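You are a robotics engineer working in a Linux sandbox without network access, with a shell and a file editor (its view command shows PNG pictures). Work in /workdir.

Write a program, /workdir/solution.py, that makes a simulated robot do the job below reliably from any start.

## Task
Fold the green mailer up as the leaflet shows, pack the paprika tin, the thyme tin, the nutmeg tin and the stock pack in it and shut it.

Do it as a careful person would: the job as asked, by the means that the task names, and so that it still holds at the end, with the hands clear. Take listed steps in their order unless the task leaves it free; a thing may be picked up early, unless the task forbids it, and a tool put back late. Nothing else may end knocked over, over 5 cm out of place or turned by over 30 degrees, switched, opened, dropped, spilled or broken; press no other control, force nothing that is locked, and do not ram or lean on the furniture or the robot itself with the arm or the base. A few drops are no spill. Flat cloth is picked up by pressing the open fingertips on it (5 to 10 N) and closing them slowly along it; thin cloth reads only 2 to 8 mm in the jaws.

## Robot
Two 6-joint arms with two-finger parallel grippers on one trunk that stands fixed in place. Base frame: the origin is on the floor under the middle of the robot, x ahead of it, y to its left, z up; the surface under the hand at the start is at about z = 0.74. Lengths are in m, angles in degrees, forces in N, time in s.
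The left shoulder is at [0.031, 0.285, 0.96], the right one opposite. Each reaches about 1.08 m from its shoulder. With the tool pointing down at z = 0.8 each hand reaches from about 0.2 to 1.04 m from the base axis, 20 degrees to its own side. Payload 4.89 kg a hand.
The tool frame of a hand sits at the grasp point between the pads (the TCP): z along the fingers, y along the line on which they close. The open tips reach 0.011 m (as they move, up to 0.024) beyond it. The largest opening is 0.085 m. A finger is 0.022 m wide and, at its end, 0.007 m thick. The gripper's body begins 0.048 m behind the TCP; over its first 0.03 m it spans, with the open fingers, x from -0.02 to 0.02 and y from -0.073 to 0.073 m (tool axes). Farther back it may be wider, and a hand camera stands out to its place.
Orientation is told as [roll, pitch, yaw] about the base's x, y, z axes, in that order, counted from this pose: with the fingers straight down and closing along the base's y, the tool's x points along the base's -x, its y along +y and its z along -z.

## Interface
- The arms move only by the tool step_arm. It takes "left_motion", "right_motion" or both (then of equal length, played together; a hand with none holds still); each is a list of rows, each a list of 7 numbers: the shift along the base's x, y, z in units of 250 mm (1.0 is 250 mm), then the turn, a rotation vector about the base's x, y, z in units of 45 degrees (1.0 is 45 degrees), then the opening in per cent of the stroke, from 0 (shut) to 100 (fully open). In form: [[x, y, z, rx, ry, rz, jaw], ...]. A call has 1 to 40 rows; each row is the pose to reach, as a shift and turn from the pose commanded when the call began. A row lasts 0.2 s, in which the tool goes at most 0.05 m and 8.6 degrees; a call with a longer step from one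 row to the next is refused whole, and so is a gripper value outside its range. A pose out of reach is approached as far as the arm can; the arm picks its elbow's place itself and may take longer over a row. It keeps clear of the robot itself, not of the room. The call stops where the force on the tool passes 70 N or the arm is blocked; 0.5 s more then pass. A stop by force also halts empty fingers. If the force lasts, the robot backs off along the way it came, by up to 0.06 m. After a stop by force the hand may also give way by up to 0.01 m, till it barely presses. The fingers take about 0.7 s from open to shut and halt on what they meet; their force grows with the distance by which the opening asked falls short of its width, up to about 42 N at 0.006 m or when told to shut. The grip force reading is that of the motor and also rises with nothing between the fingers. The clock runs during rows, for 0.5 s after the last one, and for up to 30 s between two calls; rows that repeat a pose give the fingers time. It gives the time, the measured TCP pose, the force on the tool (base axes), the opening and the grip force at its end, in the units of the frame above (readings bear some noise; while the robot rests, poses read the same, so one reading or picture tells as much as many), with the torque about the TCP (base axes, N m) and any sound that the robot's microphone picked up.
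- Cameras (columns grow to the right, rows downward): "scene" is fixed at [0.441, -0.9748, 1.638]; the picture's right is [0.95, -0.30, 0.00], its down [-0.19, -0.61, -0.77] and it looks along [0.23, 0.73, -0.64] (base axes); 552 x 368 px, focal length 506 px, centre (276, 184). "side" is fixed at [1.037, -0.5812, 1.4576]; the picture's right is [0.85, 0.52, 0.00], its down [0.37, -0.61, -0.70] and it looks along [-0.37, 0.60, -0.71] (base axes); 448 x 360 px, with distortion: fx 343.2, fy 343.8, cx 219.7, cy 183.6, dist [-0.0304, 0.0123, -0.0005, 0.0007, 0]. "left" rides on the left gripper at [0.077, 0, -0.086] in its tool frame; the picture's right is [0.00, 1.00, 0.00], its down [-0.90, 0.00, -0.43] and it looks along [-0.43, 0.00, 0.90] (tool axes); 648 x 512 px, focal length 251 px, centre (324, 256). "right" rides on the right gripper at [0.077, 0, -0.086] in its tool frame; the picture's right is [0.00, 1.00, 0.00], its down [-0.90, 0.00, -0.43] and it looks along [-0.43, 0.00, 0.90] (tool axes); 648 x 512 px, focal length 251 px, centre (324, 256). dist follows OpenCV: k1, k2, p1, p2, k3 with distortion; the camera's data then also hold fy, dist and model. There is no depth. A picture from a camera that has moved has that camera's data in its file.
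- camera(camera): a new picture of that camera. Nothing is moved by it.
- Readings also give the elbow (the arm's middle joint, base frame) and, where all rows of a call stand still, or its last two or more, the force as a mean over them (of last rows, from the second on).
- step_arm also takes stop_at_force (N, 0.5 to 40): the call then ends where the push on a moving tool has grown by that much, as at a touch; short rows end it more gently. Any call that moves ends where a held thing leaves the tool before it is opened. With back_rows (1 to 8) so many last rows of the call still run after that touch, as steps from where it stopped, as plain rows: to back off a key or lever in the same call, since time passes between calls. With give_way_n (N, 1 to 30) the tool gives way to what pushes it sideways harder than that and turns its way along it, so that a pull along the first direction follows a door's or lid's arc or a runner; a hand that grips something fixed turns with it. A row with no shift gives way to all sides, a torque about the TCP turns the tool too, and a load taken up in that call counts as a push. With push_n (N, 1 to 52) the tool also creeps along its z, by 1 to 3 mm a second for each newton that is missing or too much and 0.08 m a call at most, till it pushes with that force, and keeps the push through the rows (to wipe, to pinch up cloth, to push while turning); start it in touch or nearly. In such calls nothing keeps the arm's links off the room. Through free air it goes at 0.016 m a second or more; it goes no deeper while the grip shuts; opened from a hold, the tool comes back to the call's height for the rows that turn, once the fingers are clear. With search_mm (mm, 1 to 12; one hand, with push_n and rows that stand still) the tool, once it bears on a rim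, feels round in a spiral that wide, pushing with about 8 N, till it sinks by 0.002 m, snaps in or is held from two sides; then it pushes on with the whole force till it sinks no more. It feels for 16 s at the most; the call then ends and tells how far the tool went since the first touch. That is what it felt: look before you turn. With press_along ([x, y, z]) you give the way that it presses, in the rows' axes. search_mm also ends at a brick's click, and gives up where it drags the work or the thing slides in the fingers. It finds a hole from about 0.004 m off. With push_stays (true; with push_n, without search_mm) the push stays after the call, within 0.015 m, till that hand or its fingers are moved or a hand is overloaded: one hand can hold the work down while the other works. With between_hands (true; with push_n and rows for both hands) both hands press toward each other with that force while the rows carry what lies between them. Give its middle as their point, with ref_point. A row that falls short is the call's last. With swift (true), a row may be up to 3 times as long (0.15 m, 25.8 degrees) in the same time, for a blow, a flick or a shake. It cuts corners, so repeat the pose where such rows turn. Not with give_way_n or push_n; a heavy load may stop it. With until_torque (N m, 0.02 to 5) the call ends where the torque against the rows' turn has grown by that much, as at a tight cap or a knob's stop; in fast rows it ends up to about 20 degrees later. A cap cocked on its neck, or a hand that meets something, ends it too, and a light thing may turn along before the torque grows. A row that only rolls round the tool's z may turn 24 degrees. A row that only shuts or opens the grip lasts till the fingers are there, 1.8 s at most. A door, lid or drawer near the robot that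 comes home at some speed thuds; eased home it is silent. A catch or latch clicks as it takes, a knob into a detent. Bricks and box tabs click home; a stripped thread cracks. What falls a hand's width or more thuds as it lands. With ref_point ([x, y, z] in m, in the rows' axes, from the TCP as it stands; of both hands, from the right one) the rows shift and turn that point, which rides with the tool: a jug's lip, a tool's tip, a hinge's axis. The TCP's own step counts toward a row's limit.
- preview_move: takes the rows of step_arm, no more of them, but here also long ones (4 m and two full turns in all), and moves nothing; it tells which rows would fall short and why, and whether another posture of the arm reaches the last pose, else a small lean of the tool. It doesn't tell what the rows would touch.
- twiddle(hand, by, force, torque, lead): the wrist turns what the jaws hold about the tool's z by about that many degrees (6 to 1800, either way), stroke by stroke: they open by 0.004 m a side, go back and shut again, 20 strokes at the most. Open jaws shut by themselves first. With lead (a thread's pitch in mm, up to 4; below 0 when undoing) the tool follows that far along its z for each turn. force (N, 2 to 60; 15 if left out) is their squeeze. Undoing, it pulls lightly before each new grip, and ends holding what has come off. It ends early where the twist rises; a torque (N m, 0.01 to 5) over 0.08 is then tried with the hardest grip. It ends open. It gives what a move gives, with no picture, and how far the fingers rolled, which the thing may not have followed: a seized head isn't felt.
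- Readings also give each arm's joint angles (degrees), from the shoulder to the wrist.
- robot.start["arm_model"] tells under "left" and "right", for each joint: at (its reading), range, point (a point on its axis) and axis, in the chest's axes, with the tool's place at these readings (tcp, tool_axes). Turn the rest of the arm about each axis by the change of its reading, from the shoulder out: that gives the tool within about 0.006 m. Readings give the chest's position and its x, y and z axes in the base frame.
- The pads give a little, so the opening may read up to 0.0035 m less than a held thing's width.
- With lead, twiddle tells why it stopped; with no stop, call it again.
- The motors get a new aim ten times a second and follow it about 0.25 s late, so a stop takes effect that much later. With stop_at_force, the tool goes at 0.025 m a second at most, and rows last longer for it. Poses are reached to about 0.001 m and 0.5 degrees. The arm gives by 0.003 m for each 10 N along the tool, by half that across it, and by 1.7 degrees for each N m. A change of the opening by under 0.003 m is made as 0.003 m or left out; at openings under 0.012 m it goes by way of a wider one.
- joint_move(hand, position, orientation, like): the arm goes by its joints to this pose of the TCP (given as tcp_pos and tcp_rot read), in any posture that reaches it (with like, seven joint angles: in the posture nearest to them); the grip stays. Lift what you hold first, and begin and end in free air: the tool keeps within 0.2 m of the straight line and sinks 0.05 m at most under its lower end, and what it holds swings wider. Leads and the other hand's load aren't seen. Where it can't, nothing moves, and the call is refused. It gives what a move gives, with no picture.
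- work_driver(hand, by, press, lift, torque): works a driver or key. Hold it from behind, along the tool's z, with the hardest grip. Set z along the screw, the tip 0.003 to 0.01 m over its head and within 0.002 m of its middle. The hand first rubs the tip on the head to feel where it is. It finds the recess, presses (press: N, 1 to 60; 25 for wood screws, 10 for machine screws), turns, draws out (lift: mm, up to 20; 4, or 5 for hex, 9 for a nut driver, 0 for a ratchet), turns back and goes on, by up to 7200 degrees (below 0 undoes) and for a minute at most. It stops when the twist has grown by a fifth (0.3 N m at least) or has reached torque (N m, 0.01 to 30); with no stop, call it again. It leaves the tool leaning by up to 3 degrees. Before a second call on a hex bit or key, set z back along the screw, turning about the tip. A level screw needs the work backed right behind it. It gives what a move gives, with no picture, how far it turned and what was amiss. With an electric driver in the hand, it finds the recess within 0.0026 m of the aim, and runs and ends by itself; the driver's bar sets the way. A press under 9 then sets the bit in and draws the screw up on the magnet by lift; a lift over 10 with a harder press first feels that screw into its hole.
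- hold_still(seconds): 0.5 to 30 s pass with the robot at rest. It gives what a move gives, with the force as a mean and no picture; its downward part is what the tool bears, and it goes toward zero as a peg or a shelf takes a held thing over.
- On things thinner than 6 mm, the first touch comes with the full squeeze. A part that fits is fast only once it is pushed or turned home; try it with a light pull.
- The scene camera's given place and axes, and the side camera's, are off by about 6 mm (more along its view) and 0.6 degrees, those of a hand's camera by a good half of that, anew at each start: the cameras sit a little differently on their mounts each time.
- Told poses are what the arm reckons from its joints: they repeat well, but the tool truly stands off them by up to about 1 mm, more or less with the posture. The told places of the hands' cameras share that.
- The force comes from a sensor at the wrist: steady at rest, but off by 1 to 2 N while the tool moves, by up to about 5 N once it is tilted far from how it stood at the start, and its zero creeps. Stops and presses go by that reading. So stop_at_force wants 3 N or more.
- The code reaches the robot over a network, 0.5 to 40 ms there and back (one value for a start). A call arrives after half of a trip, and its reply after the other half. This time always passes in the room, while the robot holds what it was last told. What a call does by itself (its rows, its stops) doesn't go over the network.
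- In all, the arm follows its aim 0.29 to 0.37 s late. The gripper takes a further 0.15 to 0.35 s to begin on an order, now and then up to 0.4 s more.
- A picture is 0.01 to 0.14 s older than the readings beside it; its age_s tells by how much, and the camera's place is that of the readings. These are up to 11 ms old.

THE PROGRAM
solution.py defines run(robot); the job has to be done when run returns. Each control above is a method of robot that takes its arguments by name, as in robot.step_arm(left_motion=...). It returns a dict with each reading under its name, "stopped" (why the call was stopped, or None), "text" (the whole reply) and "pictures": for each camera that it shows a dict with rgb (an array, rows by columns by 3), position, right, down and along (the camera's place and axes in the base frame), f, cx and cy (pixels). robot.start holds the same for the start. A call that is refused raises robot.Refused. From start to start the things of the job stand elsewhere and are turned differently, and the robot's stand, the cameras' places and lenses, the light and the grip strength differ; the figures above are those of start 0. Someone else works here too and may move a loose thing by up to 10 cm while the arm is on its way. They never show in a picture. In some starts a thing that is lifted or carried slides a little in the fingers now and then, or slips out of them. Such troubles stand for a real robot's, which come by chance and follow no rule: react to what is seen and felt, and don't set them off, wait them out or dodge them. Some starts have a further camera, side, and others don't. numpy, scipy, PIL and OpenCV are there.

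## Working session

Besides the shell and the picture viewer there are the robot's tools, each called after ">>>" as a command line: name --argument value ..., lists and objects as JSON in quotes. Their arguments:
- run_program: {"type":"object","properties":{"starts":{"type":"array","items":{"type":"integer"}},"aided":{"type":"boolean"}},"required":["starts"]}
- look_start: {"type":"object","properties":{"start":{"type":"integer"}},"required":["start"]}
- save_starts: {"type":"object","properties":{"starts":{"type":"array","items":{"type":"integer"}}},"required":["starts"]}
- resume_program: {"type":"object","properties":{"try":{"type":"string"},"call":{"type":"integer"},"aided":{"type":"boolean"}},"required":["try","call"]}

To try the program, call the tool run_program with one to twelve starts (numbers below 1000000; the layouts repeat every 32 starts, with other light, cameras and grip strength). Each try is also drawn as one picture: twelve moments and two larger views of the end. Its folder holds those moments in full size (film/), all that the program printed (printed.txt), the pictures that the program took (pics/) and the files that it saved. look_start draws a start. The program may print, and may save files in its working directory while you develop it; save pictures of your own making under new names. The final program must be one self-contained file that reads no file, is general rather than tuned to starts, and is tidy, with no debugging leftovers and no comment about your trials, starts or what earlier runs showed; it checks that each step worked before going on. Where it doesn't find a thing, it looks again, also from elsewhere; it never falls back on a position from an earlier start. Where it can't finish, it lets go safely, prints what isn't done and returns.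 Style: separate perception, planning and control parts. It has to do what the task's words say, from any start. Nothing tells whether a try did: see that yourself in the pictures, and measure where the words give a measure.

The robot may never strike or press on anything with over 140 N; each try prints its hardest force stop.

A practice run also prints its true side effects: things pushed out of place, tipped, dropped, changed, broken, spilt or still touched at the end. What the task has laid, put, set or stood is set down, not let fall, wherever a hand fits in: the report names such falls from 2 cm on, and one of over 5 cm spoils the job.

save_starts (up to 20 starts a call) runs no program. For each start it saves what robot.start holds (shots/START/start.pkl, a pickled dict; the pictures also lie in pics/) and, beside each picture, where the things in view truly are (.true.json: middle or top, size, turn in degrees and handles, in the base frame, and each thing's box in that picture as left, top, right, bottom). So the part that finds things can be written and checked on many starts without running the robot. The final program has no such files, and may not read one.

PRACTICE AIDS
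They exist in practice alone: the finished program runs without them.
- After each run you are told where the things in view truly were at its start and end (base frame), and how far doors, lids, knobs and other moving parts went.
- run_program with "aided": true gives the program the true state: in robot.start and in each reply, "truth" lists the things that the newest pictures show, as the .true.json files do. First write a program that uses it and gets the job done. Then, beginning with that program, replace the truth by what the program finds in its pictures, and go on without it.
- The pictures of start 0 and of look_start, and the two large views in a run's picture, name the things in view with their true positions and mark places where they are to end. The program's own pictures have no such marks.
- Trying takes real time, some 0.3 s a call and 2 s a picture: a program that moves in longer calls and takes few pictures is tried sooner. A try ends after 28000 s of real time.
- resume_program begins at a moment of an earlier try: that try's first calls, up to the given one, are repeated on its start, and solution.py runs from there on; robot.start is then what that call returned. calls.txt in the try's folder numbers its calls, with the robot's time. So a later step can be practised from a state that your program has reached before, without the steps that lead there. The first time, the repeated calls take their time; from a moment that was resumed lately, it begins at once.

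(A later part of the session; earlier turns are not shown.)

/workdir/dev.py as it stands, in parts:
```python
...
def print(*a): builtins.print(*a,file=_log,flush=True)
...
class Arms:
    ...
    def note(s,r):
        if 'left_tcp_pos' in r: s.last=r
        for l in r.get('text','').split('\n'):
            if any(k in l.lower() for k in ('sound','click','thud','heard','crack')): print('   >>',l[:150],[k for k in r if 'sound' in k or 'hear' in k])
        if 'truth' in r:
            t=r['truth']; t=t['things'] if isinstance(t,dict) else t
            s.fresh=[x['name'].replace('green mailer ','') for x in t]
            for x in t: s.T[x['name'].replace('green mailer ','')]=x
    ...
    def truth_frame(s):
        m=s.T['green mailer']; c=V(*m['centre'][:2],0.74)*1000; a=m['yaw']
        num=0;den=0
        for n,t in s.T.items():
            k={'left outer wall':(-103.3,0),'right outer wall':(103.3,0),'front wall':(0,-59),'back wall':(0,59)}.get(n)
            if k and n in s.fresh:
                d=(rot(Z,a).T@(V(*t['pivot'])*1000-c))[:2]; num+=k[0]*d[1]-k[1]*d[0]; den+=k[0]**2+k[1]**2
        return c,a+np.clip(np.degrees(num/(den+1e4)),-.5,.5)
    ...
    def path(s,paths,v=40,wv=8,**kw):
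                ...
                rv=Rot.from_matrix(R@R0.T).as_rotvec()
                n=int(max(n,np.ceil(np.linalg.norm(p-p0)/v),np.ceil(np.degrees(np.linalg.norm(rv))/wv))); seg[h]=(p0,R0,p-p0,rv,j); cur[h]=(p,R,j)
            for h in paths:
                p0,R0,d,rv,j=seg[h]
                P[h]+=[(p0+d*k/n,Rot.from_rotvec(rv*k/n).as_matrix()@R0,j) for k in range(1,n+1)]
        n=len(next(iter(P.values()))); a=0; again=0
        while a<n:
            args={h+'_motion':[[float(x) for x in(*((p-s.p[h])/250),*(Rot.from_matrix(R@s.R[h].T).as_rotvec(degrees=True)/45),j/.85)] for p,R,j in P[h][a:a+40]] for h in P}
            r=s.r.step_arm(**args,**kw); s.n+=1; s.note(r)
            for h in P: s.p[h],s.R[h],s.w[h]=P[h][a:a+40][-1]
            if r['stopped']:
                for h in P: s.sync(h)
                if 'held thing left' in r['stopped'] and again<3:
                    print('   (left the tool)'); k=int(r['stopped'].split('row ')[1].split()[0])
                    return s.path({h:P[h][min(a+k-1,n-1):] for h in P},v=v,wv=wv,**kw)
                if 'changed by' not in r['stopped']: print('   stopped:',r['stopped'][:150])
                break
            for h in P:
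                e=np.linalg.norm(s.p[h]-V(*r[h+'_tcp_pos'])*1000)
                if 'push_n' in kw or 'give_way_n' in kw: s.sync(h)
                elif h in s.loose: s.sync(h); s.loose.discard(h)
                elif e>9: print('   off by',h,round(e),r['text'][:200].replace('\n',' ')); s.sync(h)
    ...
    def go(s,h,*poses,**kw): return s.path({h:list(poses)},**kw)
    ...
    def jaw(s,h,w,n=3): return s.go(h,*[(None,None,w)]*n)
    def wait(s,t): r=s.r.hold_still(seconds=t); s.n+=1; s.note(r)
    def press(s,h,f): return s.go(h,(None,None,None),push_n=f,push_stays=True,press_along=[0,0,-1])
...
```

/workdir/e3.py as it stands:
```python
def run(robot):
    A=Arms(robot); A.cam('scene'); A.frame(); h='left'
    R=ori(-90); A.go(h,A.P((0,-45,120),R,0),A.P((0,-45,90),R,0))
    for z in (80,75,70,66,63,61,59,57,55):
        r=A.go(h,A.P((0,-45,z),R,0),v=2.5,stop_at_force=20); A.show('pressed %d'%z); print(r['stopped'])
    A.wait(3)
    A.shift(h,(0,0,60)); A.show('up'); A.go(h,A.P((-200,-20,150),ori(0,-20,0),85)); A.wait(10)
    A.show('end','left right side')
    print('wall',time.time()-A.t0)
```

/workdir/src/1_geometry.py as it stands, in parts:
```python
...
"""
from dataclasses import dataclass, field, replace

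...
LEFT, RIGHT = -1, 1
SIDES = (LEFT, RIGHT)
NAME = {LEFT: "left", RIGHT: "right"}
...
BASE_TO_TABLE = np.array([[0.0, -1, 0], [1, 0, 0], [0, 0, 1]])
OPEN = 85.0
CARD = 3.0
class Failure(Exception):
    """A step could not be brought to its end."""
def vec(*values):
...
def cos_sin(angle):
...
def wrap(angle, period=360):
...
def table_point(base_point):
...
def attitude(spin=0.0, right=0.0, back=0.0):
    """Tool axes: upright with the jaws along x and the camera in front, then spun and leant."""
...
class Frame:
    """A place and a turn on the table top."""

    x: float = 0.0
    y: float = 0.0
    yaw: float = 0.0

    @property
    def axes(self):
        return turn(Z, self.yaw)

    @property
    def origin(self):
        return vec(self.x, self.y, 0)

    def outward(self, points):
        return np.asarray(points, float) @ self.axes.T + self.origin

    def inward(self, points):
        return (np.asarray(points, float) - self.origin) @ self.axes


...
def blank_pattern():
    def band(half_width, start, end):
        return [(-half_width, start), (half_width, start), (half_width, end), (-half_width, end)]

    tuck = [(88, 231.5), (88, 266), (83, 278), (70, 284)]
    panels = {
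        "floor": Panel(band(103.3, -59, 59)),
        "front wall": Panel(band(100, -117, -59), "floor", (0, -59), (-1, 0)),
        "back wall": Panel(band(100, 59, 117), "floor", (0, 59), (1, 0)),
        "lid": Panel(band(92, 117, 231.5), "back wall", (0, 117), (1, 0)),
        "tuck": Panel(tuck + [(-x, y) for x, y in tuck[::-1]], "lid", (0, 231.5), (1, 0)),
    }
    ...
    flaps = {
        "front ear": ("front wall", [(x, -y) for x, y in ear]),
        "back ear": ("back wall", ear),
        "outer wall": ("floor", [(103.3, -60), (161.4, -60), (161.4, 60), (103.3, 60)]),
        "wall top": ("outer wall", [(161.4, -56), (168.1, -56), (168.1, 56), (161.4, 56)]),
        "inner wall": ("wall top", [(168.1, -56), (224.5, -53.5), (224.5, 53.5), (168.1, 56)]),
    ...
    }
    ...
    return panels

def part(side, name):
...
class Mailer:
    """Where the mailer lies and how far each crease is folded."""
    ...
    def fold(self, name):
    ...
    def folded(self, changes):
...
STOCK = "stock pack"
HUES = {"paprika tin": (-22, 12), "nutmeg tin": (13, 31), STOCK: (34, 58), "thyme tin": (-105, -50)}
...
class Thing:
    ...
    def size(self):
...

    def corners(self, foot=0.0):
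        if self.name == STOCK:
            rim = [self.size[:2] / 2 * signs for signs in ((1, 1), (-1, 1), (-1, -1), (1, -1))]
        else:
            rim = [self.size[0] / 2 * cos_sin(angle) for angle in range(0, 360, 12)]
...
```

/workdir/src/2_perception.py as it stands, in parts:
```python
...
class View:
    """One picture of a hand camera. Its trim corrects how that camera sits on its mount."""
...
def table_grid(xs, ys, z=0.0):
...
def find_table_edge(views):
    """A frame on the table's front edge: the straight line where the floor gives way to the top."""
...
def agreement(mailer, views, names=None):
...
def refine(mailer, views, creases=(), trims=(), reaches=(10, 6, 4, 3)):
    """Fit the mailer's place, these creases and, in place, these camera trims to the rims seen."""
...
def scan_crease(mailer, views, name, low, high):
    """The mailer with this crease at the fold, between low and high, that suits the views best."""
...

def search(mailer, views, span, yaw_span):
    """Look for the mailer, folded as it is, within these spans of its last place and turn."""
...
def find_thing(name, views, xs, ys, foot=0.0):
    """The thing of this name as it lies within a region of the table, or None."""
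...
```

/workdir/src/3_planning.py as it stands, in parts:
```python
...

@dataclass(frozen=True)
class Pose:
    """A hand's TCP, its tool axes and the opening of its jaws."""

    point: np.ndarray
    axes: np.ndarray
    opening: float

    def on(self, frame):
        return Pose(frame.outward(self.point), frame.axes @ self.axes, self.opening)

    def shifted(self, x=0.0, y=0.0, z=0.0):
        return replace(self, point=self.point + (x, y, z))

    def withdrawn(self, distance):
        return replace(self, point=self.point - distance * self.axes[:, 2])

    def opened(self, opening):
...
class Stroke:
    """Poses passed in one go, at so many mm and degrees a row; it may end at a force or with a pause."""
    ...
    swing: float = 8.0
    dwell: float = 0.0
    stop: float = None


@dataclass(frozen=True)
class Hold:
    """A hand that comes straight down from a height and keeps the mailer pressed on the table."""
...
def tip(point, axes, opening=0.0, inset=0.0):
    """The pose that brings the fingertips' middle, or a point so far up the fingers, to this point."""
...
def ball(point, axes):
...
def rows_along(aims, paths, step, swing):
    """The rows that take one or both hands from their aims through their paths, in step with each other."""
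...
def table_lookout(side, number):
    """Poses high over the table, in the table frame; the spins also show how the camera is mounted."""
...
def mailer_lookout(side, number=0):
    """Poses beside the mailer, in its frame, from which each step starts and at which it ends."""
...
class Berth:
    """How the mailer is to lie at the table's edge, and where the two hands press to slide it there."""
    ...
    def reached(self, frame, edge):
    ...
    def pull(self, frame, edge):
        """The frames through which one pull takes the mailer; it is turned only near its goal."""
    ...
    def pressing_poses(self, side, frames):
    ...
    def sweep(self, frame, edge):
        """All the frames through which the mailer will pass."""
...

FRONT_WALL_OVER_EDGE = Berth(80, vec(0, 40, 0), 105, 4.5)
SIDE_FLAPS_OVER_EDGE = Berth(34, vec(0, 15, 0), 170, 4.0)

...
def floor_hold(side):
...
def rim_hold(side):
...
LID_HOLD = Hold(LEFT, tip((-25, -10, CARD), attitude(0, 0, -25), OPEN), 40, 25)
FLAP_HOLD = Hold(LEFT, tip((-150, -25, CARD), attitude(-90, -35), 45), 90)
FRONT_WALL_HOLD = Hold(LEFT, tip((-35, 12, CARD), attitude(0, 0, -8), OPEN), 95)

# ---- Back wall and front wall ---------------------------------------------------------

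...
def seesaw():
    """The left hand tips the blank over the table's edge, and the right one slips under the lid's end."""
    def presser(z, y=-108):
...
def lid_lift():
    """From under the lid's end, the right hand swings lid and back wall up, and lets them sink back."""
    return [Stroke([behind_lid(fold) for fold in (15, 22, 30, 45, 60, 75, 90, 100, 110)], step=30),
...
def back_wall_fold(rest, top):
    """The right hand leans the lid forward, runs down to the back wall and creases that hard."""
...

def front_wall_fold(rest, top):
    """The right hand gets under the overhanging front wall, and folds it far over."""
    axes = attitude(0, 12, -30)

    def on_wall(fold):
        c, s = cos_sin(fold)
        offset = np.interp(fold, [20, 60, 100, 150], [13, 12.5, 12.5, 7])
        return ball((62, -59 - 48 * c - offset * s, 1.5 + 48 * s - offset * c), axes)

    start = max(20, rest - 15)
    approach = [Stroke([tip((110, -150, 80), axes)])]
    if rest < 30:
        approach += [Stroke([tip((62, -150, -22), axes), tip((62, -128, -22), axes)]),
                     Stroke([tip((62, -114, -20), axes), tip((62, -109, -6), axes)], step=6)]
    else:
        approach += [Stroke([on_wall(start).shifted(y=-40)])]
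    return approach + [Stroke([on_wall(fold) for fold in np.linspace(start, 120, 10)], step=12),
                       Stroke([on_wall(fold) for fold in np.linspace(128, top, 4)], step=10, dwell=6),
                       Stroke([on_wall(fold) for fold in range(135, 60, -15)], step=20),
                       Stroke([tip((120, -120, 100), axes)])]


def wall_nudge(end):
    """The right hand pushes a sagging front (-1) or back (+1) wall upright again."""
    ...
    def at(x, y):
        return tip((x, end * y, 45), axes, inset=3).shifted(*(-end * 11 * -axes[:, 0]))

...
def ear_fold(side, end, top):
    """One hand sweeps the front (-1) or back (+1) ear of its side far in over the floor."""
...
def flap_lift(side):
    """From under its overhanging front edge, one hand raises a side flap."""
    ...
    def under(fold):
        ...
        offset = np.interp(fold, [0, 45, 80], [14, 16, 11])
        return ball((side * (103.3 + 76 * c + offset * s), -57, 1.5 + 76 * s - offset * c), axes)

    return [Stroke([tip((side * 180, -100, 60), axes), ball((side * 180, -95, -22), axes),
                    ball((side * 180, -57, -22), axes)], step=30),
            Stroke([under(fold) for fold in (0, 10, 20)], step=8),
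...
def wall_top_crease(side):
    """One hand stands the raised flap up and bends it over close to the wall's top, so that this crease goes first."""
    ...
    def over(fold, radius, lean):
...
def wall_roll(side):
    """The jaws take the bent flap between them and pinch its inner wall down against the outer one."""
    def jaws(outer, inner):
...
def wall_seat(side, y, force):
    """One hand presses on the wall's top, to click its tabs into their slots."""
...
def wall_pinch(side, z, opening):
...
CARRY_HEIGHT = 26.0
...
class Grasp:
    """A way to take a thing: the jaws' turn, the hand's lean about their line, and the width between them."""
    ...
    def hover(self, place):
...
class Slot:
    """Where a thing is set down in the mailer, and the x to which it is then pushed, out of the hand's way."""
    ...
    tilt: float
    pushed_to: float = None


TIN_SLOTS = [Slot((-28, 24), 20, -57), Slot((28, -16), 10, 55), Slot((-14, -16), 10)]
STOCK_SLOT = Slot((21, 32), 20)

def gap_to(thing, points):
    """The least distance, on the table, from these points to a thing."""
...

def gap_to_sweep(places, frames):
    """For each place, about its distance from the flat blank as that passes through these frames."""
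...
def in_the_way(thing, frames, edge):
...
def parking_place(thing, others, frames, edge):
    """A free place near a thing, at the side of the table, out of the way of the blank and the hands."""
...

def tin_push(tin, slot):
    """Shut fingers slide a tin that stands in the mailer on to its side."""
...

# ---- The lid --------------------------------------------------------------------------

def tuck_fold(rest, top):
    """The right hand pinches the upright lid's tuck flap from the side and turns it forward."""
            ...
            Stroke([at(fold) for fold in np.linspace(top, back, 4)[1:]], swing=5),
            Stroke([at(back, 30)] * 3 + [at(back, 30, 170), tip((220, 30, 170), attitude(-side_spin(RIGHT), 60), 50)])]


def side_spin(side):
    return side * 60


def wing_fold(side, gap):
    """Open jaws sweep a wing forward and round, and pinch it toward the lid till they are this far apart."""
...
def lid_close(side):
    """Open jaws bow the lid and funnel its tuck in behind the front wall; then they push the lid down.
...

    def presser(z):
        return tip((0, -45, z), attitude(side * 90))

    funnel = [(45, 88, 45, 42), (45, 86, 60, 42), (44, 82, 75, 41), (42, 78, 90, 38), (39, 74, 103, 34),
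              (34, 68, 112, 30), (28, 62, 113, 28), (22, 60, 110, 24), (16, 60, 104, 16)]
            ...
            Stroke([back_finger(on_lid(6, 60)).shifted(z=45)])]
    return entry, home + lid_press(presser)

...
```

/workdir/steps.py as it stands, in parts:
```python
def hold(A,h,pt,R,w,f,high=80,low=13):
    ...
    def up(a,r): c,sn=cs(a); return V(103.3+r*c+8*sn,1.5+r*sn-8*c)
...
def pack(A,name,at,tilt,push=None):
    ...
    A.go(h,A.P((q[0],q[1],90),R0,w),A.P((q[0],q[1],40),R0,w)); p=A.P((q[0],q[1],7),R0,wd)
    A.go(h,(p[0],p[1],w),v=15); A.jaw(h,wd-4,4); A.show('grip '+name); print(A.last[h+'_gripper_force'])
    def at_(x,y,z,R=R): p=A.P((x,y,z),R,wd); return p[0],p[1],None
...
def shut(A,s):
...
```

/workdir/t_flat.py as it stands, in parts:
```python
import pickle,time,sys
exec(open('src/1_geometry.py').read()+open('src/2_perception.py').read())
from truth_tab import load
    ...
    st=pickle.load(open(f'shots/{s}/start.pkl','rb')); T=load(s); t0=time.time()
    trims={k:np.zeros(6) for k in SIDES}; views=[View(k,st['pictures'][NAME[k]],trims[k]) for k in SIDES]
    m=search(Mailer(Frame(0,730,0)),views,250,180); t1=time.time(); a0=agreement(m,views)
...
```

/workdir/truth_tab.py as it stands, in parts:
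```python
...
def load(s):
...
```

```bash
cd /workdir && python3 - <<'E'
s=open('src/3_planning.py').read()
def rep(a,b):
    global s
    assert s.count(a)==1,a
    s=s.replace(a,b)
a=s.index('def front_wall_fold'); b=s.index('def wall_nudge')
s=s[:a]+'''def front_wall_fold(rest, top):
    """The right hand wedges up the overhanging front wall by its edge, and folds it far over."""
    axes = attitude(0, 12, -30)

    def on_wall(fold):
        outward, inward = cos_sin(180 - fold), cos_sin(90 - fold)
        if fold < 60:
            place = 58 * outward - 1.5 * inward - 10 * cos_sin(30) + 10 * cos_sin(-60)
        else:
            place = 48 * outward - np.interp(fold, [60, 90, 120, 150], [11.5, 13, 11.8, 7]) * inward
        return ball((62, place[0] - 59, place[1] + 1.5), axes)

    start = max(0, rest - 15)
    before = on_wall(start).shifted(z=-16)
    return [Stroke([tip((120, -150, 80), axes), before.shifted(y=-30), before], step=30),
            Stroke([on_wall(fold) for fold in np.linspace(start, 120, 13)], step=8),
            Stroke([on_wall(fold) for fold in np.linspace(128, top, 4)], step=10, dwell=6),
            Stroke([on_wall(fold) for fold in range(135, 60, -15)], step=20),
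            Stroke([tip((130, -125, 100), axes)])]


'''+s[b:]
rep('.shifted(*(-end * 11 * -axes[:, 0]))','.shifted(*(-end * 11 * axes[:, 0]))')
rep('''attitude(-side_spin(RIGHT), 60), 50)])]


def side_spin(side):
    return side * 60
''','''attitude(-60, 60), 50)])]
''')
s=s.replace('offset * s), -57,','offset * s), -58,').replace('(side * 180, -57, -22)','(side * 180, -58, -22)')
rep('''    def presser(z):
        return tip((0, -45, z), attitude(side * 90))

    funnel''','''    funnel''')
a=s.index('    return entry, home + lid_press(presser)')
s=s[:a]+'''    return entry, home + lid_press(side)


def lid_press(side):
    """Shut fingers press the lid's front down level with the walls."""
    def at(z):
        return tip((0, -45, z), attitude(side * 90))

    return [Stroke([at(115)] * 3 + [at(95)]), Stroke([at(60)], step=3, stop=20, dwell=1), Stroke([at(120)])]
'''
a=s.index('def gap_to(thing'); b=s.index('def gap_to_sweep')
s=s[:a]+'''def finger_spots(place, spin, width, stroke):
    """The corners of the fingers' footprints when they stand round this place, so far open on each side."""
    spots = [(side * (width / 2 + out), across, 0) for side in SIDES for out in (0, stroke + 13) for across in (-11, 0, 11)]
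    return Frame(*place, spin).outward(spots)


def room_among(footprints, points):
    return min([footprint.gap(points) for footprint in footprints], default=np.inf)


def grasps(thing, obstacles, tilts, any_way):
    """The ways to take a thing, the best first. For packing, the stock pack is taken by its ends."""
    if thing.name == STOCK:
        ways = [(wrap(thing.frame.yaw, 180), thing.size[0])]
        ways += [(wrap(thing.frame.yaw + 90, 180), thing.size[1])] * any_way
    else:
        ways = [(spin, thing.size[0]) for spin in (0, 30, -30, 60, -60, 90)]
    ways.sort(key=lambda way: abs(way[0]) / 30 - min(room_among(obstacles, finger_spots(thing.place, *way, 12)), 8))
    return [Grasp(spin, tilt, width) for spin, width in ways for tilt in tilts]


'''+s[b:]
a=s.index('def tin_push'); b=s.index('# ---- The lid ---')
s=s[:a]+'''def free_slot(slot, name, packed):
    """The slot, moved clear of the things that lie in the mailer; failing that, a place on top of one."""
    half = Thing(name, Frame()).size[:2] / 2
    footprints = [thing.footprint for thing in packed]

    def room(place):
        outline = np.vstack([Thing(name, Frame(*place)).corners(), finger_spots(place, 0, 2 * half[0], 3)])
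        return min(room_among(footprints, outline), 55 - abs(place[1]) - half[1], 52 - abs(place[0]) - half[0] + 5)

    places = table_grid(np.arange(-28.0, 29, 2), np.arange(-34.0, 35, 2)).reshape(-1, 3)[:, :2]
    best = max(places, key=lambda place: min(room(place), 4) - 0.03 * np.linalg.norm(place - slot.place))
    if room(best) < -1:
        below = min(packed, key=lambda thing: abs(thing.frame.x))
        return Slot(np.clip(below.place, half - (72, 50), (72, 50) - half), slot.tilt, level=below.size[2])
    near = np.linalg.norm(best - slot.place) < 12
    return Slot(best, slot.tilt, slot.pushed_to if near else None)


def tin_push(slot):
    """Shut fingers slide a tin that was set down in the mailer on to its side."""
    way = np.sign(slot.pushed_to)
    axes, (x, y) = attitude(0, 0, -slot.tilt), slot.place
    start, end = x - way * 44, slot.pushed_to - way * 34
    return [Stroke([tip((start, y, z), axes) for z in (88, 84, 80, 32)]),
            Stroke([tip((start, y, 11), axes)], step=5, stop=8),
            Stroke([tip((end, y, 11), axes)], step=8),
            Stroke([tip((end - way * 6, y, z), axes) for z in (14, 90)])]


def inside_lookout():
    return tip((0, -24, 115), attitude(), OPEN)


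'''+s[b:]
rep('''    pushed_to: float = None
''','''    pushed_to: float = None
    level: float = 0.0
''')
rep('''    dwell: float = 0.0
    stop: float = None
''','''    dwell: float = 0.0
    stop: float = None

    def on(self, frame):
        return replace(self, poses=[pose.on(frame) for pose in self.poses])
''')
open('src/3_planning.py','w').write(s)

s=open('src/1_geometry.py').read()
rep('''@dataclass(frozen=True)
class Thing:''','''@dataclass(frozen=True)
class Footprint:
    """A rectangle on the table, grown by a radius."""

    frame: Frame
    half: tuple
    radius: float = 0.0

    def gap(self, points):
        """The least distance from these points to it; below 0 for one inside."""
        beyond = np.abs(self.frame.inward(points)[:, :2]) - self.half
        return np.min(np.linalg.norm(np.maximum(beyond, 0), axis=1) + np.minimum(beyond.max(axis=1), 0)) - self.radius


@dataclass(frozen=True)
class Thing:''')
rep('''    def corners(self, foot=0.0):
        if self.name == STOCK:
            rim = [self.size[:2] / 2 * signs for signs in ((1, 1), (-1, 1), (-1, -1), (1, -1))]
''','''    @property
    def footprint(self):
        if self.name == STOCK:
            return Footprint(self.frame, self.size[:2] / 2)
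        return Footprint(self.frame, (0, 0), self.size[0] / 2)

    def corners(self, foot=0.0):
        if self.name == STOCK:
            rim = [self.size[:2] / 2 * (x, y) for x in np.linspace(-1, 1, 7) for y in (-1, 0, 1)]
''')
open('src/1_geometry.py','w').write(s)

s=open('src/2_perception.py').read()
rep('''def search(mailer''','''def follow(mailer, views, ranges):
    """The mailer after some work on it: each crease of ranges may now be folded anywhere within its range."""
    mailer = refine(mailer, views, reaches=(10, 6))
    for name, (low, high) in ranges.items():
        mailer = scan_crease(mailer, views, name, low, high)
    return refine(mailer, views, list(ranges), reaches=(6, 4, 3))


def search(mailer''')
open('src/2_perception.py','w').write(s)
E
cat > src/4_control.py <<'E'


# ======================================================================================
# Control
# ======================================================================================

class Blocked(Failure):
    """A hand met something, or could not get to its pose."""


class Dropped(Failure):
    """A carried thing left the fingers."""


class Arms:
    """The two hands, moved through poses in the table frame."""

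    def __init__(self, robot):
        self.robot, self.reading = robot, robot.start
        self.clicks = 0
        self.carrying = None
        self.aims = {side: self.measured(side) for side in SIDES}
        self.trails = {side: [] for side in SIDES}

    def call(self, control, **arguments):
        try:
            reply = getattr(self.robot, control)(**arguments)
        except self.robot.Refused as refusal:
            raise Blocked(f"the robot refused a call ({refusal})") from refusal
        if "left_tcp_pos" in reply:
            self.reading = reply
        self.clicks += str(reply.get("heard", "")).count("click")
        return reply

    def read(self, side, key):
        return self.reading[f"{NAME[side]}_{key}"]

    def measured(self, side):
        axes = Rotation.from_euler("xyz", self.read(side, "tcp_rot"), degrees=True).as_matrix() * (-1, 1, -1)
        pose = Pose(table_point(self.read(side, "tcp_pos")), BASE_TO_TABLE @ axes, OPEN)
        return pose.opened(1000 * self.read(side, "width"))

    def settle(self, side):
        """Reckon the next rows from where the hand truly is."""
        self.aims[side] = self.measured(side).opened(self.aims[side].opening)

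    def motions(self, rows):
        def row(aim, pose):
            spin = Rotation.from_matrix(pose.axes @ aim.axes.T).as_rotvec(degrees=True)
            values = (*(pose.point - aim.point) @ BASE_TO_TABLE / 250, *spin @ BASE_TO_TABLE / 45, pose.opening / OPEN * 100)
            return [float(value) for value in values]

        return {f"{NAME[side]}_motion": [row(self.aims[side], poses[side]) for poses in rows] for side in rows[0]}

    def move(self, paths, step=40.0, swing=8.0, **options):
        """Take one or both hands through their paths. True if a touch ended the move."""
        rows = rows_along(self.aims, paths, step, swing)
        while rows:
            batch = rows[:40]
            stopped = self.call("step_arm", **self.motions(batch), **options)["stopped"]
            if stopped:
                gaps = [sum(np.linalg.norm(row[side].point - self.measured(side).point) for side in row) for row in batch]
                batch = batch[:np.argmin(gaps) + 1]
            rows = rows[len(batch):]
            for side in paths:
                self.aims[side] = batch[-1][side]
                self.trails[side] += [row[side] for row in batch]
            astray = any(np.linalg.norm(self.aims[side].point - self.measured(side).point) > 20 for side in paths)
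            if stopped or astray or "push_n" in options:
                for side in paths:
                    self.settle(side)
            if stopped and "left the tool" in stopped:
                if self.carrying in paths:
                    raise Dropped("a thing slipped out of the fingers")
                rows = rows_along(self.aims, {side: [row[side] for row in batch[-1:] + rows] for side in paths}, step, swing)
            elif stopped and "stop_at_force" in options:
                return True
            elif stopped or astray:
                raise Blocked(stopped or "a hand fell short of its pose")
        return False

    def run(self, side, *strokes):
        touched = False
        for stroke in strokes:
            options = {} if stroke.stop is None else {"stop_at_force": stroke.stop}
            touched = self.move({side: stroke.poses}, stroke.step, stroke.swing, **options)
            if stroke.dwell:
                self.call("hold_still", seconds=stroke.dwell)
        return touched

    def reaches(self, side, poses):
        rows = [{side: pose} for pose in poses]
        return "fall short" not in self.call("preview_move", **self.motions(rows))["text"]

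    def press(self, side, force):
        self.move({side: [self.aims[side]]}, push_n=force, push_stays=True, press_along=[0, 0, -1])

    def lift(self, sides, height):
        """Take pressing hands straight up."""
        self.move({side: [self.aims[side].shifted(z=15), self.aims[side].shifted(z=height)] for side in sides})
        for side in sides:
            self.settle(side)

    def mark(self):
        self.trails = {side: [self.aims[side]] for side in SIDES}

    def retrace(self, side):
        """Go back the way the hand came since the last mark."""
        with suppress(Blocked):
            self.move({side: self.trails[side][::-1]})
        self.settle(side)

    def grips(self, side):
        return self.read(side, "gripper_force") > 6


class Job:
    """The steps of the job. Each one looks at what it has done, and tries again where that falls short."""

    def __init__(self, robot):
        self.arms = Arms(robot)
        self.trims = {side: np.zeros(6) for side in SIDES}
        self.first_views = [View(side, robot.start["pictures"][NAME[side]], self.trims[side]) for side in SIDES]
        self.mailer = Mailer(Frame(0, 730, 0))
        self.edge = None
        self.things = {}
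        self.packed = {}

    def steps(self):
        return [("find the mailer and the things", self.survey),
                ("make room on the table", self.make_room),
                ("fold up the back wall", self.fold_back_wall),
                ("fold up the front wall", self.fold_front_wall),
                ("fold in the ears", self.fold_ears),
                ("roll in the side walls", self.roll_side_walls),
                ("move the box on to the table", self.carry_box),
                ("pack the things", self.pack_things),
                ("fold the lid's tuck and wings", self.fold_lid_flaps),
                ("shut the lid", self.shut_lid)]

    # ---- Looking ----------------------------------------------------------------------

    def views_from(self, poses):
        self.arms.move({side: [pose] * 2 for side, pose in poses.items()})
        for side in poses:
            self.arms.settle(side)
        self.arms.mark()
        return [View(side, self.arms.call("camera", camera=NAME[side])["pictures"][NAME[side]], self.trims[side])
                for side in poses]

    def table_views(self, number):
        return self.views_from({side: table_lookout(side, number) for side in SIDES})

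    def lookout(self, side, number=0):
        x, y, _ = self.mailer.frame.outward((0, 40, 0))
        return mailer_lookout(side, number).on(Frame(np.clip(x, -30, 30), min(y, 800) - 40, self.edge.yaw))

    def survey(self):
        views = list(self.first_views)
        for number in range(4):
            views += self.table_views(number)
            if number == 0:
                continue
            self.mailer = refine(search(self.mailer, views, 250, 180), views, trims=list(self.trims.values()))
            self.edge = find_table_edge(views)
            if self.edge and agreement(self.mailer, views) > 0.7:
                return self.find_things(HUES, views[2:])
        raise Failure("the mailer or the table's edge is not to be seen")

    def find_things(self, names, views=()):
        """Find these things on the table, in the views given or else in new ones."""
        missing, numbers = list(names), [0, 2, 3, 1]
        while missing and numbers:
            views = views or self.table_views(numbers.pop(0))
            for name in list(missing):
                thing = find_thing(name, views, (-620, 620), (self.edge.y, self.edge.y + 460))
                if thing:
                    self.things[name] = thing
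                    missing.remove(name)
            views = ()
        if missing:
            raise Failure(f"the {missing[0]} is not to be seen")

    def inspect(self, ranges=None, expected=None):
        """Look at the mailer with both hands. The creases of ranges may have moved within them."""
        ranges = ranges or {}
        self.mailer = self.mailer.folded(expected or {})
        for number in range(3):
            views = self.views_from({side: self.lookout(side, number) for side in SIDES})
            fit = follow(self.mailer, views, ranges)
            if agreement(fit, views) < 0.75:
                fits = [fit, follow(search(self.mailer, views, 110, 27), views, ranges)]
                fit = max(fits, key=lambda mailer: agreement(mailer, views))
            if agreement(fit, views) > 0.5:
                self.mailer = fit
                return
        raise Failure("the mailer does not look as it should")

    # ---- Working on the mailer --------------------------------------------------------

    @contextmanager
    def holding(self, hold):
        touch = hold.touch.on(self.mailer.frame)
        try:
            self.arms.move({hold.side: [touch.shifted(z=z) for z in (hold.height, 25, 12, 9)]})
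            self.arms.run(hold.side, Stroke([touch.shifted(z=-7)], step=2, stop=3))
            self.arms.press(hold.side, hold.force)
            yield
        finally:
            self.arms.lift([hold.side], hold.height)

    def perform(self, side, strokes):
        """Run strokes that are given in the mailer's frame; a blocked hand goes back the way it came."""
        try:
            self.arms.run(side, *(stroke.on(self.mailer.frame) for stroke in strokes))
        except Blocked:
            self.arms.retrace(side)
            return False
        return True

    def work(self, hold, strokes):
        with self.holding(hold):
            return self.perform(-hold.side, strokes)

    def crease(self, name, least, aim, first, most, fold_to):
        """Overfold a crease, further each time, till it no longer springs back below the least fold."""
        top = first
        for _ in range(3):
            fold_to(top)
            if self.mailer.fold(name) >= least:
                return
            top = min(most, top + (aim - self.mailer.fold(name)) / 0.6)
        if self.mailer.fold(name) < least - 8:
            raise Failure(f"the {name} springs back to {self.mailer.fold(name):.0f} degrees")

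    def slide(self, berth):
        """Press on the mailer with both hands and slide it, till it lies as it should at the table's edge."""
        for _ in range(10):
            if berth.reached(self.mailer.frame, self.edge):
                return
            frames = berth.pull(self.mailer.frame, self.edge)
            paths = {side: berth.pressing_poses(side, frames) for side in SIDES}
            self.arms.move({side: [path[0].shifted(z=z) for z in (100, 25, 7)] for side, path in paths.items()})
            self.arms.move({side: [path[0].shifted(z=-2)] for side, path in paths.items()}, step=3)
            try:
                self.arms.move({side: [self.arms.aims[side]] * 3 for side in SIDES}, push_n=10)
                self.arms.move({side: path[1:] for side, path in paths.items()}, step=20, swing=6, push_n=10)
            finally:
                self.arms.lift(SIDES, 70)
            self.mailer = replace(self.mailer, frame=frames[-1])
            self.inspect()
        raise Failure("the mailer does not slide to the table's edge")

    def fold_back_wall(self):
        for _ in range(3):
            self.slide(FRONT_WALL_OVER_EDGE)
            self.lift_lid()
            self.inspect({"back wall": (0, 70)}, {"back wall": 45})
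            if self.mailer.fold("back wall") > 25:
                break
        else:
            raise Failure("the lid does not come off the table")

        def fold_to(top):
            self.work(FLAP_HOLD, back_wall_fold(self.mailer.fold("back wall"), top))
            self.inspect({"back wall": (40, 100)}, {"back wall": 84, "left back ear": -8, "right back ear": -8})

        self.crease("back wall", 79, 86, 155, 165, fold_to)

    def lift_lid(self):
        approach, strokes = seesaw()
        self.arms.move({side: [pose.on(self.mailer.frame) for pose in path] for side, path in approach.items()})
        if all(self.perform(side, [stroke]) for side, stroke in strokes):
            self.work(LID_HOLD, lid_lift())
        else:
            self.arms.retrace(LEFT)
            self.arms.retrace(RIGHT)

    def fold_front_wall(self):
        def fold_to(top):
            if self.mailer.fold("front wall") < 20 and not FRONT_WALL_OVER_EDGE_UPRIGHT.reached(self.mailer.frame, self.edge):
                self.slide(FRONT_WALL_OVER_EDGE_UPRIGHT)
            self.work(FRONT_WALL_HOLD, front_wall_fold(self.mailer.fold("front wall"), top))
            self.inspect({"front wall": (0, 100)}, {"front wall": 85, "left front ear": -10, "right front ear": -10})

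        self.crease("front wall", 79, 86, 152, 162, fold_to)

    def fold_ears(self):
        for side in (RIGHT, LEFT):
            ears = {end: part(side, name) for end, name in ((1, "back ear"), (-1, "front ear"))}
            for top in (153, 158, 162):
                loose = [end for end, name in ears.items() if self.mailer.fold(name) < 68]
                if loose:
                    self.work(floor_hold(-side), [stroke for end in loose for stroke in ear_fold(side, end, top)])
                    self.inspect({"back wall": (66, 94), "front wall": (66, 94), **{name: (-20, 112) for name in ears.values()}},
                                 {ears[end]: 88 for end in loose})
            if min(self.mailer.fold(name) for name in ears.values()) < 58:
                raise Failure(f"a {NAME[side]} ear does not stay folded in")
        sagging = [end for end, name in ((1, "back wall"), (-1, "front wall")) if self.mailer.fold(name) < 79]
        if sagging:
            self.work(floor_hold(LEFT), [stroke for end in sagging for stroke in wall_nudge(end)])
            self.inspect({"back wall": (66, 94), "front wall": (66, 94)})

    def roll_side_walls(self):
        self.make_room()
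        self.slide(SIDE_FLAPS_OVER_EDGE)
        for side in (RIGHT, LEFT):
            self.roll_side_wall(side)

    def roll_side_wall(self, side):
        outer, top, inner = (part(side, name) for name in ("outer wall", "wall top", "inner wall"))
        standing = {outer: 90, top: 85, inner: 95, part(side, "front ear"): 90, part(side, "back ear"): 90}
        for _ in range(3):
            clicks = self.arms.clicks
            with self.holding(floor_hold(-side)):
                strokes = flap_lift(side) if self.mailer.fold(outer) < 20 else []
                strokes += wall_top_crease(side) if self.mailer.fold(top) < 30 else []
                if self.perform(side, strokes + wall_roll(side)):
                    for y, force in ((0, 18), (28, 22), (-22, 22)):
                        if self.arms.clicks < clicks + 2:
                            self.perform(side, wall_seat(side, y, force))
            if self.arms.clicks > clicks:
                self.inspect({outer: (30, 94), "back wall": (76, 94), "front wall": (76, 94)}, standing)
                if self.mailer.fold(outer) > 80:
                    return
            self.inspect({outer: (0, 94), top: (0, 100), inner: (0, 110)}, {outer: 50, top: 55, inner: 30})
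        raise Failure(f"the {NAME[side]} wall's tabs do not click into their slots")

    def carry_box(self):
        """Pinch both side walls, and slide the box wholly on to the table."""
        start = self.mailer.frame
        goal = Frame(0, max(self.edge.y + 85, 640), self.edge.yaw)
        for poses, frame, step in (([(110, 40), (100, 40), (35, 40)], start, 40), ([(33, 0)] * 4, start, 40),
                                   ([(34, 0), (33, 0)], goal, 20), ([(33, 35)] * 3 + [(105, 35)], goal, 40)):
            self.arms.move({side: [wall_pinch(side, *pose).on(frame) for pose in poses] for side in SIDES}, step)
        self.mailer = replace(self.mailer, frame=goal)
        self.inspect({"back wall": (84, 94), "lid": (-8, 8)}, {"back wall": 90, "front wall": 90})
        if self.mailer.frame.y < self.edge.y + 62:
            raise Failure("the box still hangs over the table's edge")

    # ---- Moving the things ------------------------------------------------------------

    def others(self, name):
        return [thing for other, thing in self.things.items() if other != name and other not in self.packed]

    def take(self, name, tilts, any_way=False):
        """Look closely at a thing, grip it and lift it off the table. Gives the hand and its grasp."""
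        for _ in range(6):
            thing = self.things[name]
            side = RIGHT if thing.frame.x > 0 else LEFT
            obstacles = [other.footprint for other in self.others(name)]
            if self.mailer.fold("right outer wall") > 45:
                obstacles.append(Footprint(self.mailer.frame, (110, 66)))
            grasp = next((grasp for grasp in grasps(thing, obstacles, tilts, any_way)
                          if self.arms.reaches(side, [grasp.hover(thing.place), grasp.at(thing.place)])), None)
            if grasp is None:
                raise Failure(f"the {name} lies out of reach")
            views = self.views_from({side: grasp.hover(thing.place)})
            seen = find_thing(name, views, *((middle - 140, middle + 140) for middle in thing.place))
            if seen is None:
                self.find_things([name])
                continue
            self.things[name] = seen
            twist = wrap(seen.frame.yaw - thing.frame.yaw, 180)
            if np.linalg.norm(seen.place - thing.place) < 15 and abs(twist) < 12:
                grasp = replace(grasp, spin=grasp.spin + twist)
                if self.grip(side, grasp.at(seen.place), grasp.width):
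                    return side, grasp
        raise Failure(f"the {name} cannot be gripped")

    def grip(self, side, pose, width):
        wide = pose.opened(width + 24)
        if not self.arms.run(side, Stroke([wide.withdrawn(45), wide.withdrawn(22)]), Stroke([wide], step=5, stop=6)):
            self.arms.run(side, Stroke([pose] * 4))
            if self.arms.grips(side):
                self.arms.carrying = side
                return True
        self.arms.run(side, Stroke([self.arms.aims[side].opened(wide.opening)] * 3 + [wide.withdrawn(80)]))
        return False

    def deliver(self, side, path, rest, width):
        """Carry the gripped thing along a path, lower it till it stands and let go. False if it slips out."""
        try:
            self.arms.run(side, Stroke(path + [rest.shifted(z=14)], step=30))
            arrived = self.arms.grips(side)
            if arrived:
                self.arms.run(side, Stroke([rest.shifted(z=-3)], step=3, stop=4))
        except Dropped:
            arrived = False
        self.arms.carrying = None
        loose = self.arms.aims[side].opened(width + 6)
        self.arms.run(side, Stroke([loose] * 3), Stroke([loose.shifted(z=max(10, 80 - loose.point[2]))]))
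        return arrived

    def make_room(self):
        """Set aside the things that lie where the blank or the hands will pass."""
        flat = self.mailer.fold("back wall") < 20
        frames = FRONT_WALL_OVER_EDGE.sweep(self.mailer.frame, self.edge) if flat else [self.mailer.frame]
        fresh, moved = flat, []
        for _ in range(14):
            names = [name for name, thing in self.things.items() if in_the_way(thing, frames, self.edge)]
            if names:
                name = max(names, key=lambda name: abs(self.things[name].frame.x) - 500 * moved.count(name))
                self.set_aside(name, frames)
                fresh = False
                moved.append(name)
            elif fresh:
                break
            else:
                self.find_things(HUES)
                fresh = True
        else:
            raise Failure("there is no room to fold the mailer")
        self.inspect()

    def set_aside(self, name, frames):
        side, grasp = self.take(name, (0, 15, 28), any_way=True)
        thing = self.things[name]
        place = parking_place(thing, self.others(name), frames, self.edge)
        turned = replace(grasp, spin=grasp.spin - thing.frame.yaw if name == STOCK else grasp.spin)
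        path = [grasp.at(thing.place, CARRY_HEIGHT), turned.at(place, CARRY_HEIGHT)]
        if self.deliver(side, path, turned.at(place), grasp.width):
            self.things[name] = Thing(name, Frame(*place))
        else:
            self.find_things([name])

    def pack_things(self):
        tins = [name for name in HUES if name != STOCK]
        for name, slot in [*zip(tins, TIN_SLOTS), (STOCK, STOCK_SLOT)]:
            for _ in range(5):
                if name not in self.packed:
                    self.pack(name, slot)
            if name not in self.packed:
                raise Failure(f"the {name} does not get into the box")
        self.inspect()

    def pack(self, name, slot):
        slot = free_slot(slot, name, list(self.packed.values()))
        side, grasp = self.take(name, (slot.tilt,))
        frame, square = self.mailer.frame, replace(grasp, spin=0.0)
        way = [((side * 240, slot.place[1] - 10), CARRY_HEIGHT), ((side * 180, slot.place[1]), 72), (slot.place, 72)]
        path = [grasp.at(self.things[name].place, CARRY_HEIGHT)] + [square.at(*spot).on(frame) for spot in way]
        arrived = self.deliver(side, path, square.at(slot.place, CARD + slot.level).on(frame), grasp.width)
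        if arrived and slot.pushed_to:
            self.perform(side, tin_push(slot))
        self.look_inside(side, [*self.packed, name])
        self.arms.move({side: [self.lookout(side)]})
        if name not in self.packed:
            self.find_things([name])
            self.inspect()

    def look_inside(self, side, names):
        """Note where these things lie in the mailer, in its frame."""
        frame = self.mailer.frame
        views = self.views_from({side: inside_lookout().on(frame)})
        for name in names:
            thing = find_thing(name, views, (frame.x - 100, frame.x + 100), (frame.y - 60, frame.y + 60), CARD)
            if thing:
                x, y, _ = frame.inward(thing.frame.origin)
                if abs(x) < 85 and abs(y) < 48:
                    self.packed[name] = Thing(name, Frame(x, y, thing.frame.yaw - frame.yaw))

    # ---- The lid ----------------------------------------------------------------------

    def fold_lid_flaps(self):
        def fold_tuck(top):
            self.work(rim_hold(LEFT), tuck_fold(self.mailer.fold("tuck"), top))
            self.inspect({"tuck": (0, 100), "lid": (-8, 8)}, {"tuck": 60})

        self.crease("tuck", 50, 60, 105, 125, fold_tuck)
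        for side in (RIGHT, LEFT):
            def fold_wing(top, side=side):
                self.work(rim_hold(-side), wing_fold(side, 49 * cos_sin(top)[1] - 1))
                self.inspect({part(side, "wing"): (0, 112), "lid": (-8, 8)}, {part(side, "wing"): 90})

            self.crease(part(side, "wing"), 85, 92, 159, 165, fold_wing)

    def shut_lid(self):
        inside = {"lid": 90, "tuck": 90, "left wing": 90, "right wing": 90}
        for _ in range(4):
            if self.mailer.fold("lid") < 70:
                entry, home = lid_close(LEFT)
                if self.work(rim_hold(RIGHT), entry):
                    self.arms.move({RIGHT: [self.lookout(RIGHT)]})
                    self.perform(LEFT, home)
            else:
                self.perform(LEFT, lid_press(LEFT))
            self.inspect({"lid": (0, 96)}, inside)
            if self.mailer.fold("lid") > 86:
                return
        raise Failure("the lid does not stay shut")

    def let_go(self):
        """Set down what is carried, and take both hands up."""
        with suppress(Failure):
            side = self.arms.carrying
            if side:
                self.arms.carrying = None
                self.arms.run(side, Stroke([self.arms.aims[side].shifted(z=-90)], step=4, stop=4))
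                self.arms.run(side, Stroke([self.arms.aims[side].opened(self.arms.aims[side].opening + 12)] * 3))
            self.arms.move({side: [aim.shifted(z=max(0, 150 - aim.point[2]))] for side, aim in self.arms.aims.items()})


def run(robot):
    job = Job(robot)
    steps = job.steps()
    for number, (_, step) in enumerate(steps):
        try:
            step()
        except Failure as failure:
            job.let_go()
            print(f"Stopped, as {failure}. Not done: {'; '.join(title for title, _ in steps[number:])}.")
            return
    print("The mailer is folded, packed and shut.")
E
python3 - <<'E'
s=open('/workdir/src/1_geometry.py').read()
s=s.replace("from dataclasses import","from contextlib import contextmanager, suppress\nfrom dataclasses import")
open('/workdir/src/1_geometry.py','w').write(s)
s=open('/workdir/src/3_planning.py').read()
s=s.replace('''FRONT_WALL_OVER_EDGE = Berth(80, vec(0, 40, 0), 105, 4.5)
''','''BLANK_AT_EDGE = Berth(80, vec(0, 40, 0), 105, 4.5)
FRONT_WALL_OVER_EDGE = Berth(80, vec(0, 5, 0), 170, 16)
''')
open('/workdir/src/3_planning.py','w').write(s)
s=open('/workdir/src/4_control.py').read()
s=s.replace('''            if self.mailer.fold("front wall") < 20 and not FRONT_WALL_OVER_EDGE_UPRIGHT.reached(self.mailer.frame, self.edge):
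                self.slide(FRONT_WALL_OVER_EDGE_UPRIGHT)
''','''            self.slide(@@)
''').replace('FRONT_WALL_OVER_EDGE','BLANK_AT_EDGE').replace('@@','FRONT_WALL_OVER_EDGE')
open('/workdir/src/4_control.py','w').write(s)
E
grep -h -m2 "fall short\|every row" -r runs/033_start4/log.txt runs/034_start4/log.txt | head; python3 -c "
import pickle
out,p0,R0=pickle.load(open('/workdir/runs/034_start4/pv.pkl','rb'))
import collections,re
for k,v in collections.Counter(re.sub(r'[-\d.]+','#',o[-1]) for o in out).most_common(8): print(v,k[:400])"; cat /workdir/shots/0/pics/000_left.true.json | head -c 1500
```

```text
(55, -150, -25) 90 20 -45 right hand would fall short: row 2 (row 2: the arm would meet the robot's body; short by 0.032 m and 3.0 degrees; no clear posture reaches the last pose from here; it does with the tool turned by [-10.0, 10.0, -5.0] degrees about the base axes)
(55, -150, -25) 90 35 -35 right hand would fall short: row 2 (row 2: the arm would meet the robot's body; short by 0.045 m and 5.0 degrees; no clear posture reaches the last pose from here; it does with the tool turned by [5.0, -12.0, -7.0] degrees about the base axes)
327 every row is in reach
51 right hand would fall short: row # (row #: the arm would meet the robot's body; short by # m and # degrees; no clear posture reaches the last pose from here; it does with the tool turned by [#, #, #] degrees about the base axes)
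19 right hand would fall short: row # (row #: the arm would meet the robot's body; short by # m and # degrees; another posture of the arm reaches the last pose)
3 right hand would fall short: row # (row #: joint # at its end (# is at the shoulder); short by # m and # degrees; another posture of the arm reaches the last pose)
{"time_s": 0.0, "things": [{"name": "green mailer", "centre": [0.7, 0.005, 0.741], "size": [0.206, 0.118, 0.003], "yaw": 102.0, "tilt": 0, "foot_top_z": [0.74, 0.743], "box": [143, 255, 287, 329]}, {"name": "paprika tin", "centre": [0.631, 0.327, 0.75], "size": [0.048, 0.048, 0.02], "yaw": -159.0, "tilt": 0, "foot_top_z": [0.74, 0.76], "box": [403, 248, 439, 281]}, {"name": "green mailer inside", "top": [0.696, 0.004, 0.743], "size": [0.162, 0.091], "yaw": 102.0}, {"name": "thyme tin", "centre": [0.558, 0.188, 0.75], "size": [0.048, 0.048, 0.02], "yaw": 96.0, "tilt": 0, "foot_top_z": [0.74, 0.76], "box": [311, 199, 346, 236]}, {"name": "nutmeg tin", "centre": [0.606, -0.256, 0.75], "size": [0.048, 0.048, 0.02], "yaw": 178.0, "tilt": 0, "foot_top_z": [0.74, 0.76], "box": [1, 232, 50, 266]}, {"name": "stock pack", "centre": [0.867, -0.296, 0.749], "size": [0.064, 0.032, 0.019], "yaw": -102.0, "tilt": 0, "foot_top_z": [0.74, 0.759], "box": [51, 361, 98, 381]}, {"name": "green mailer right back ear", "centre": [0.589, 0.111, 0.741], "handles": [[0.589, 0.132, 0.741]], "moves": "turns", "axis": [0.98, 0.21, 0.0], "pivot": [0.593, 0.085, 0.741], "now": 0.0, "shut_open": [90.0, 0.0], "box": [253, 219, 298, 255]}, {"name": "green mailer right lid wing", "centre": [0.505, 0.08, 0.741], "handles": [[0.489, 0.097, 0.741]], "moves": "turns", "axis": [0.98, 0.21, 0.0], "pivot": [0.512, 0.06, 0.741], "now": 0.0, "shut_open": [90.0, 0.0], "box": [218, 140, 269, 220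]}, {"name": "green mailer
```

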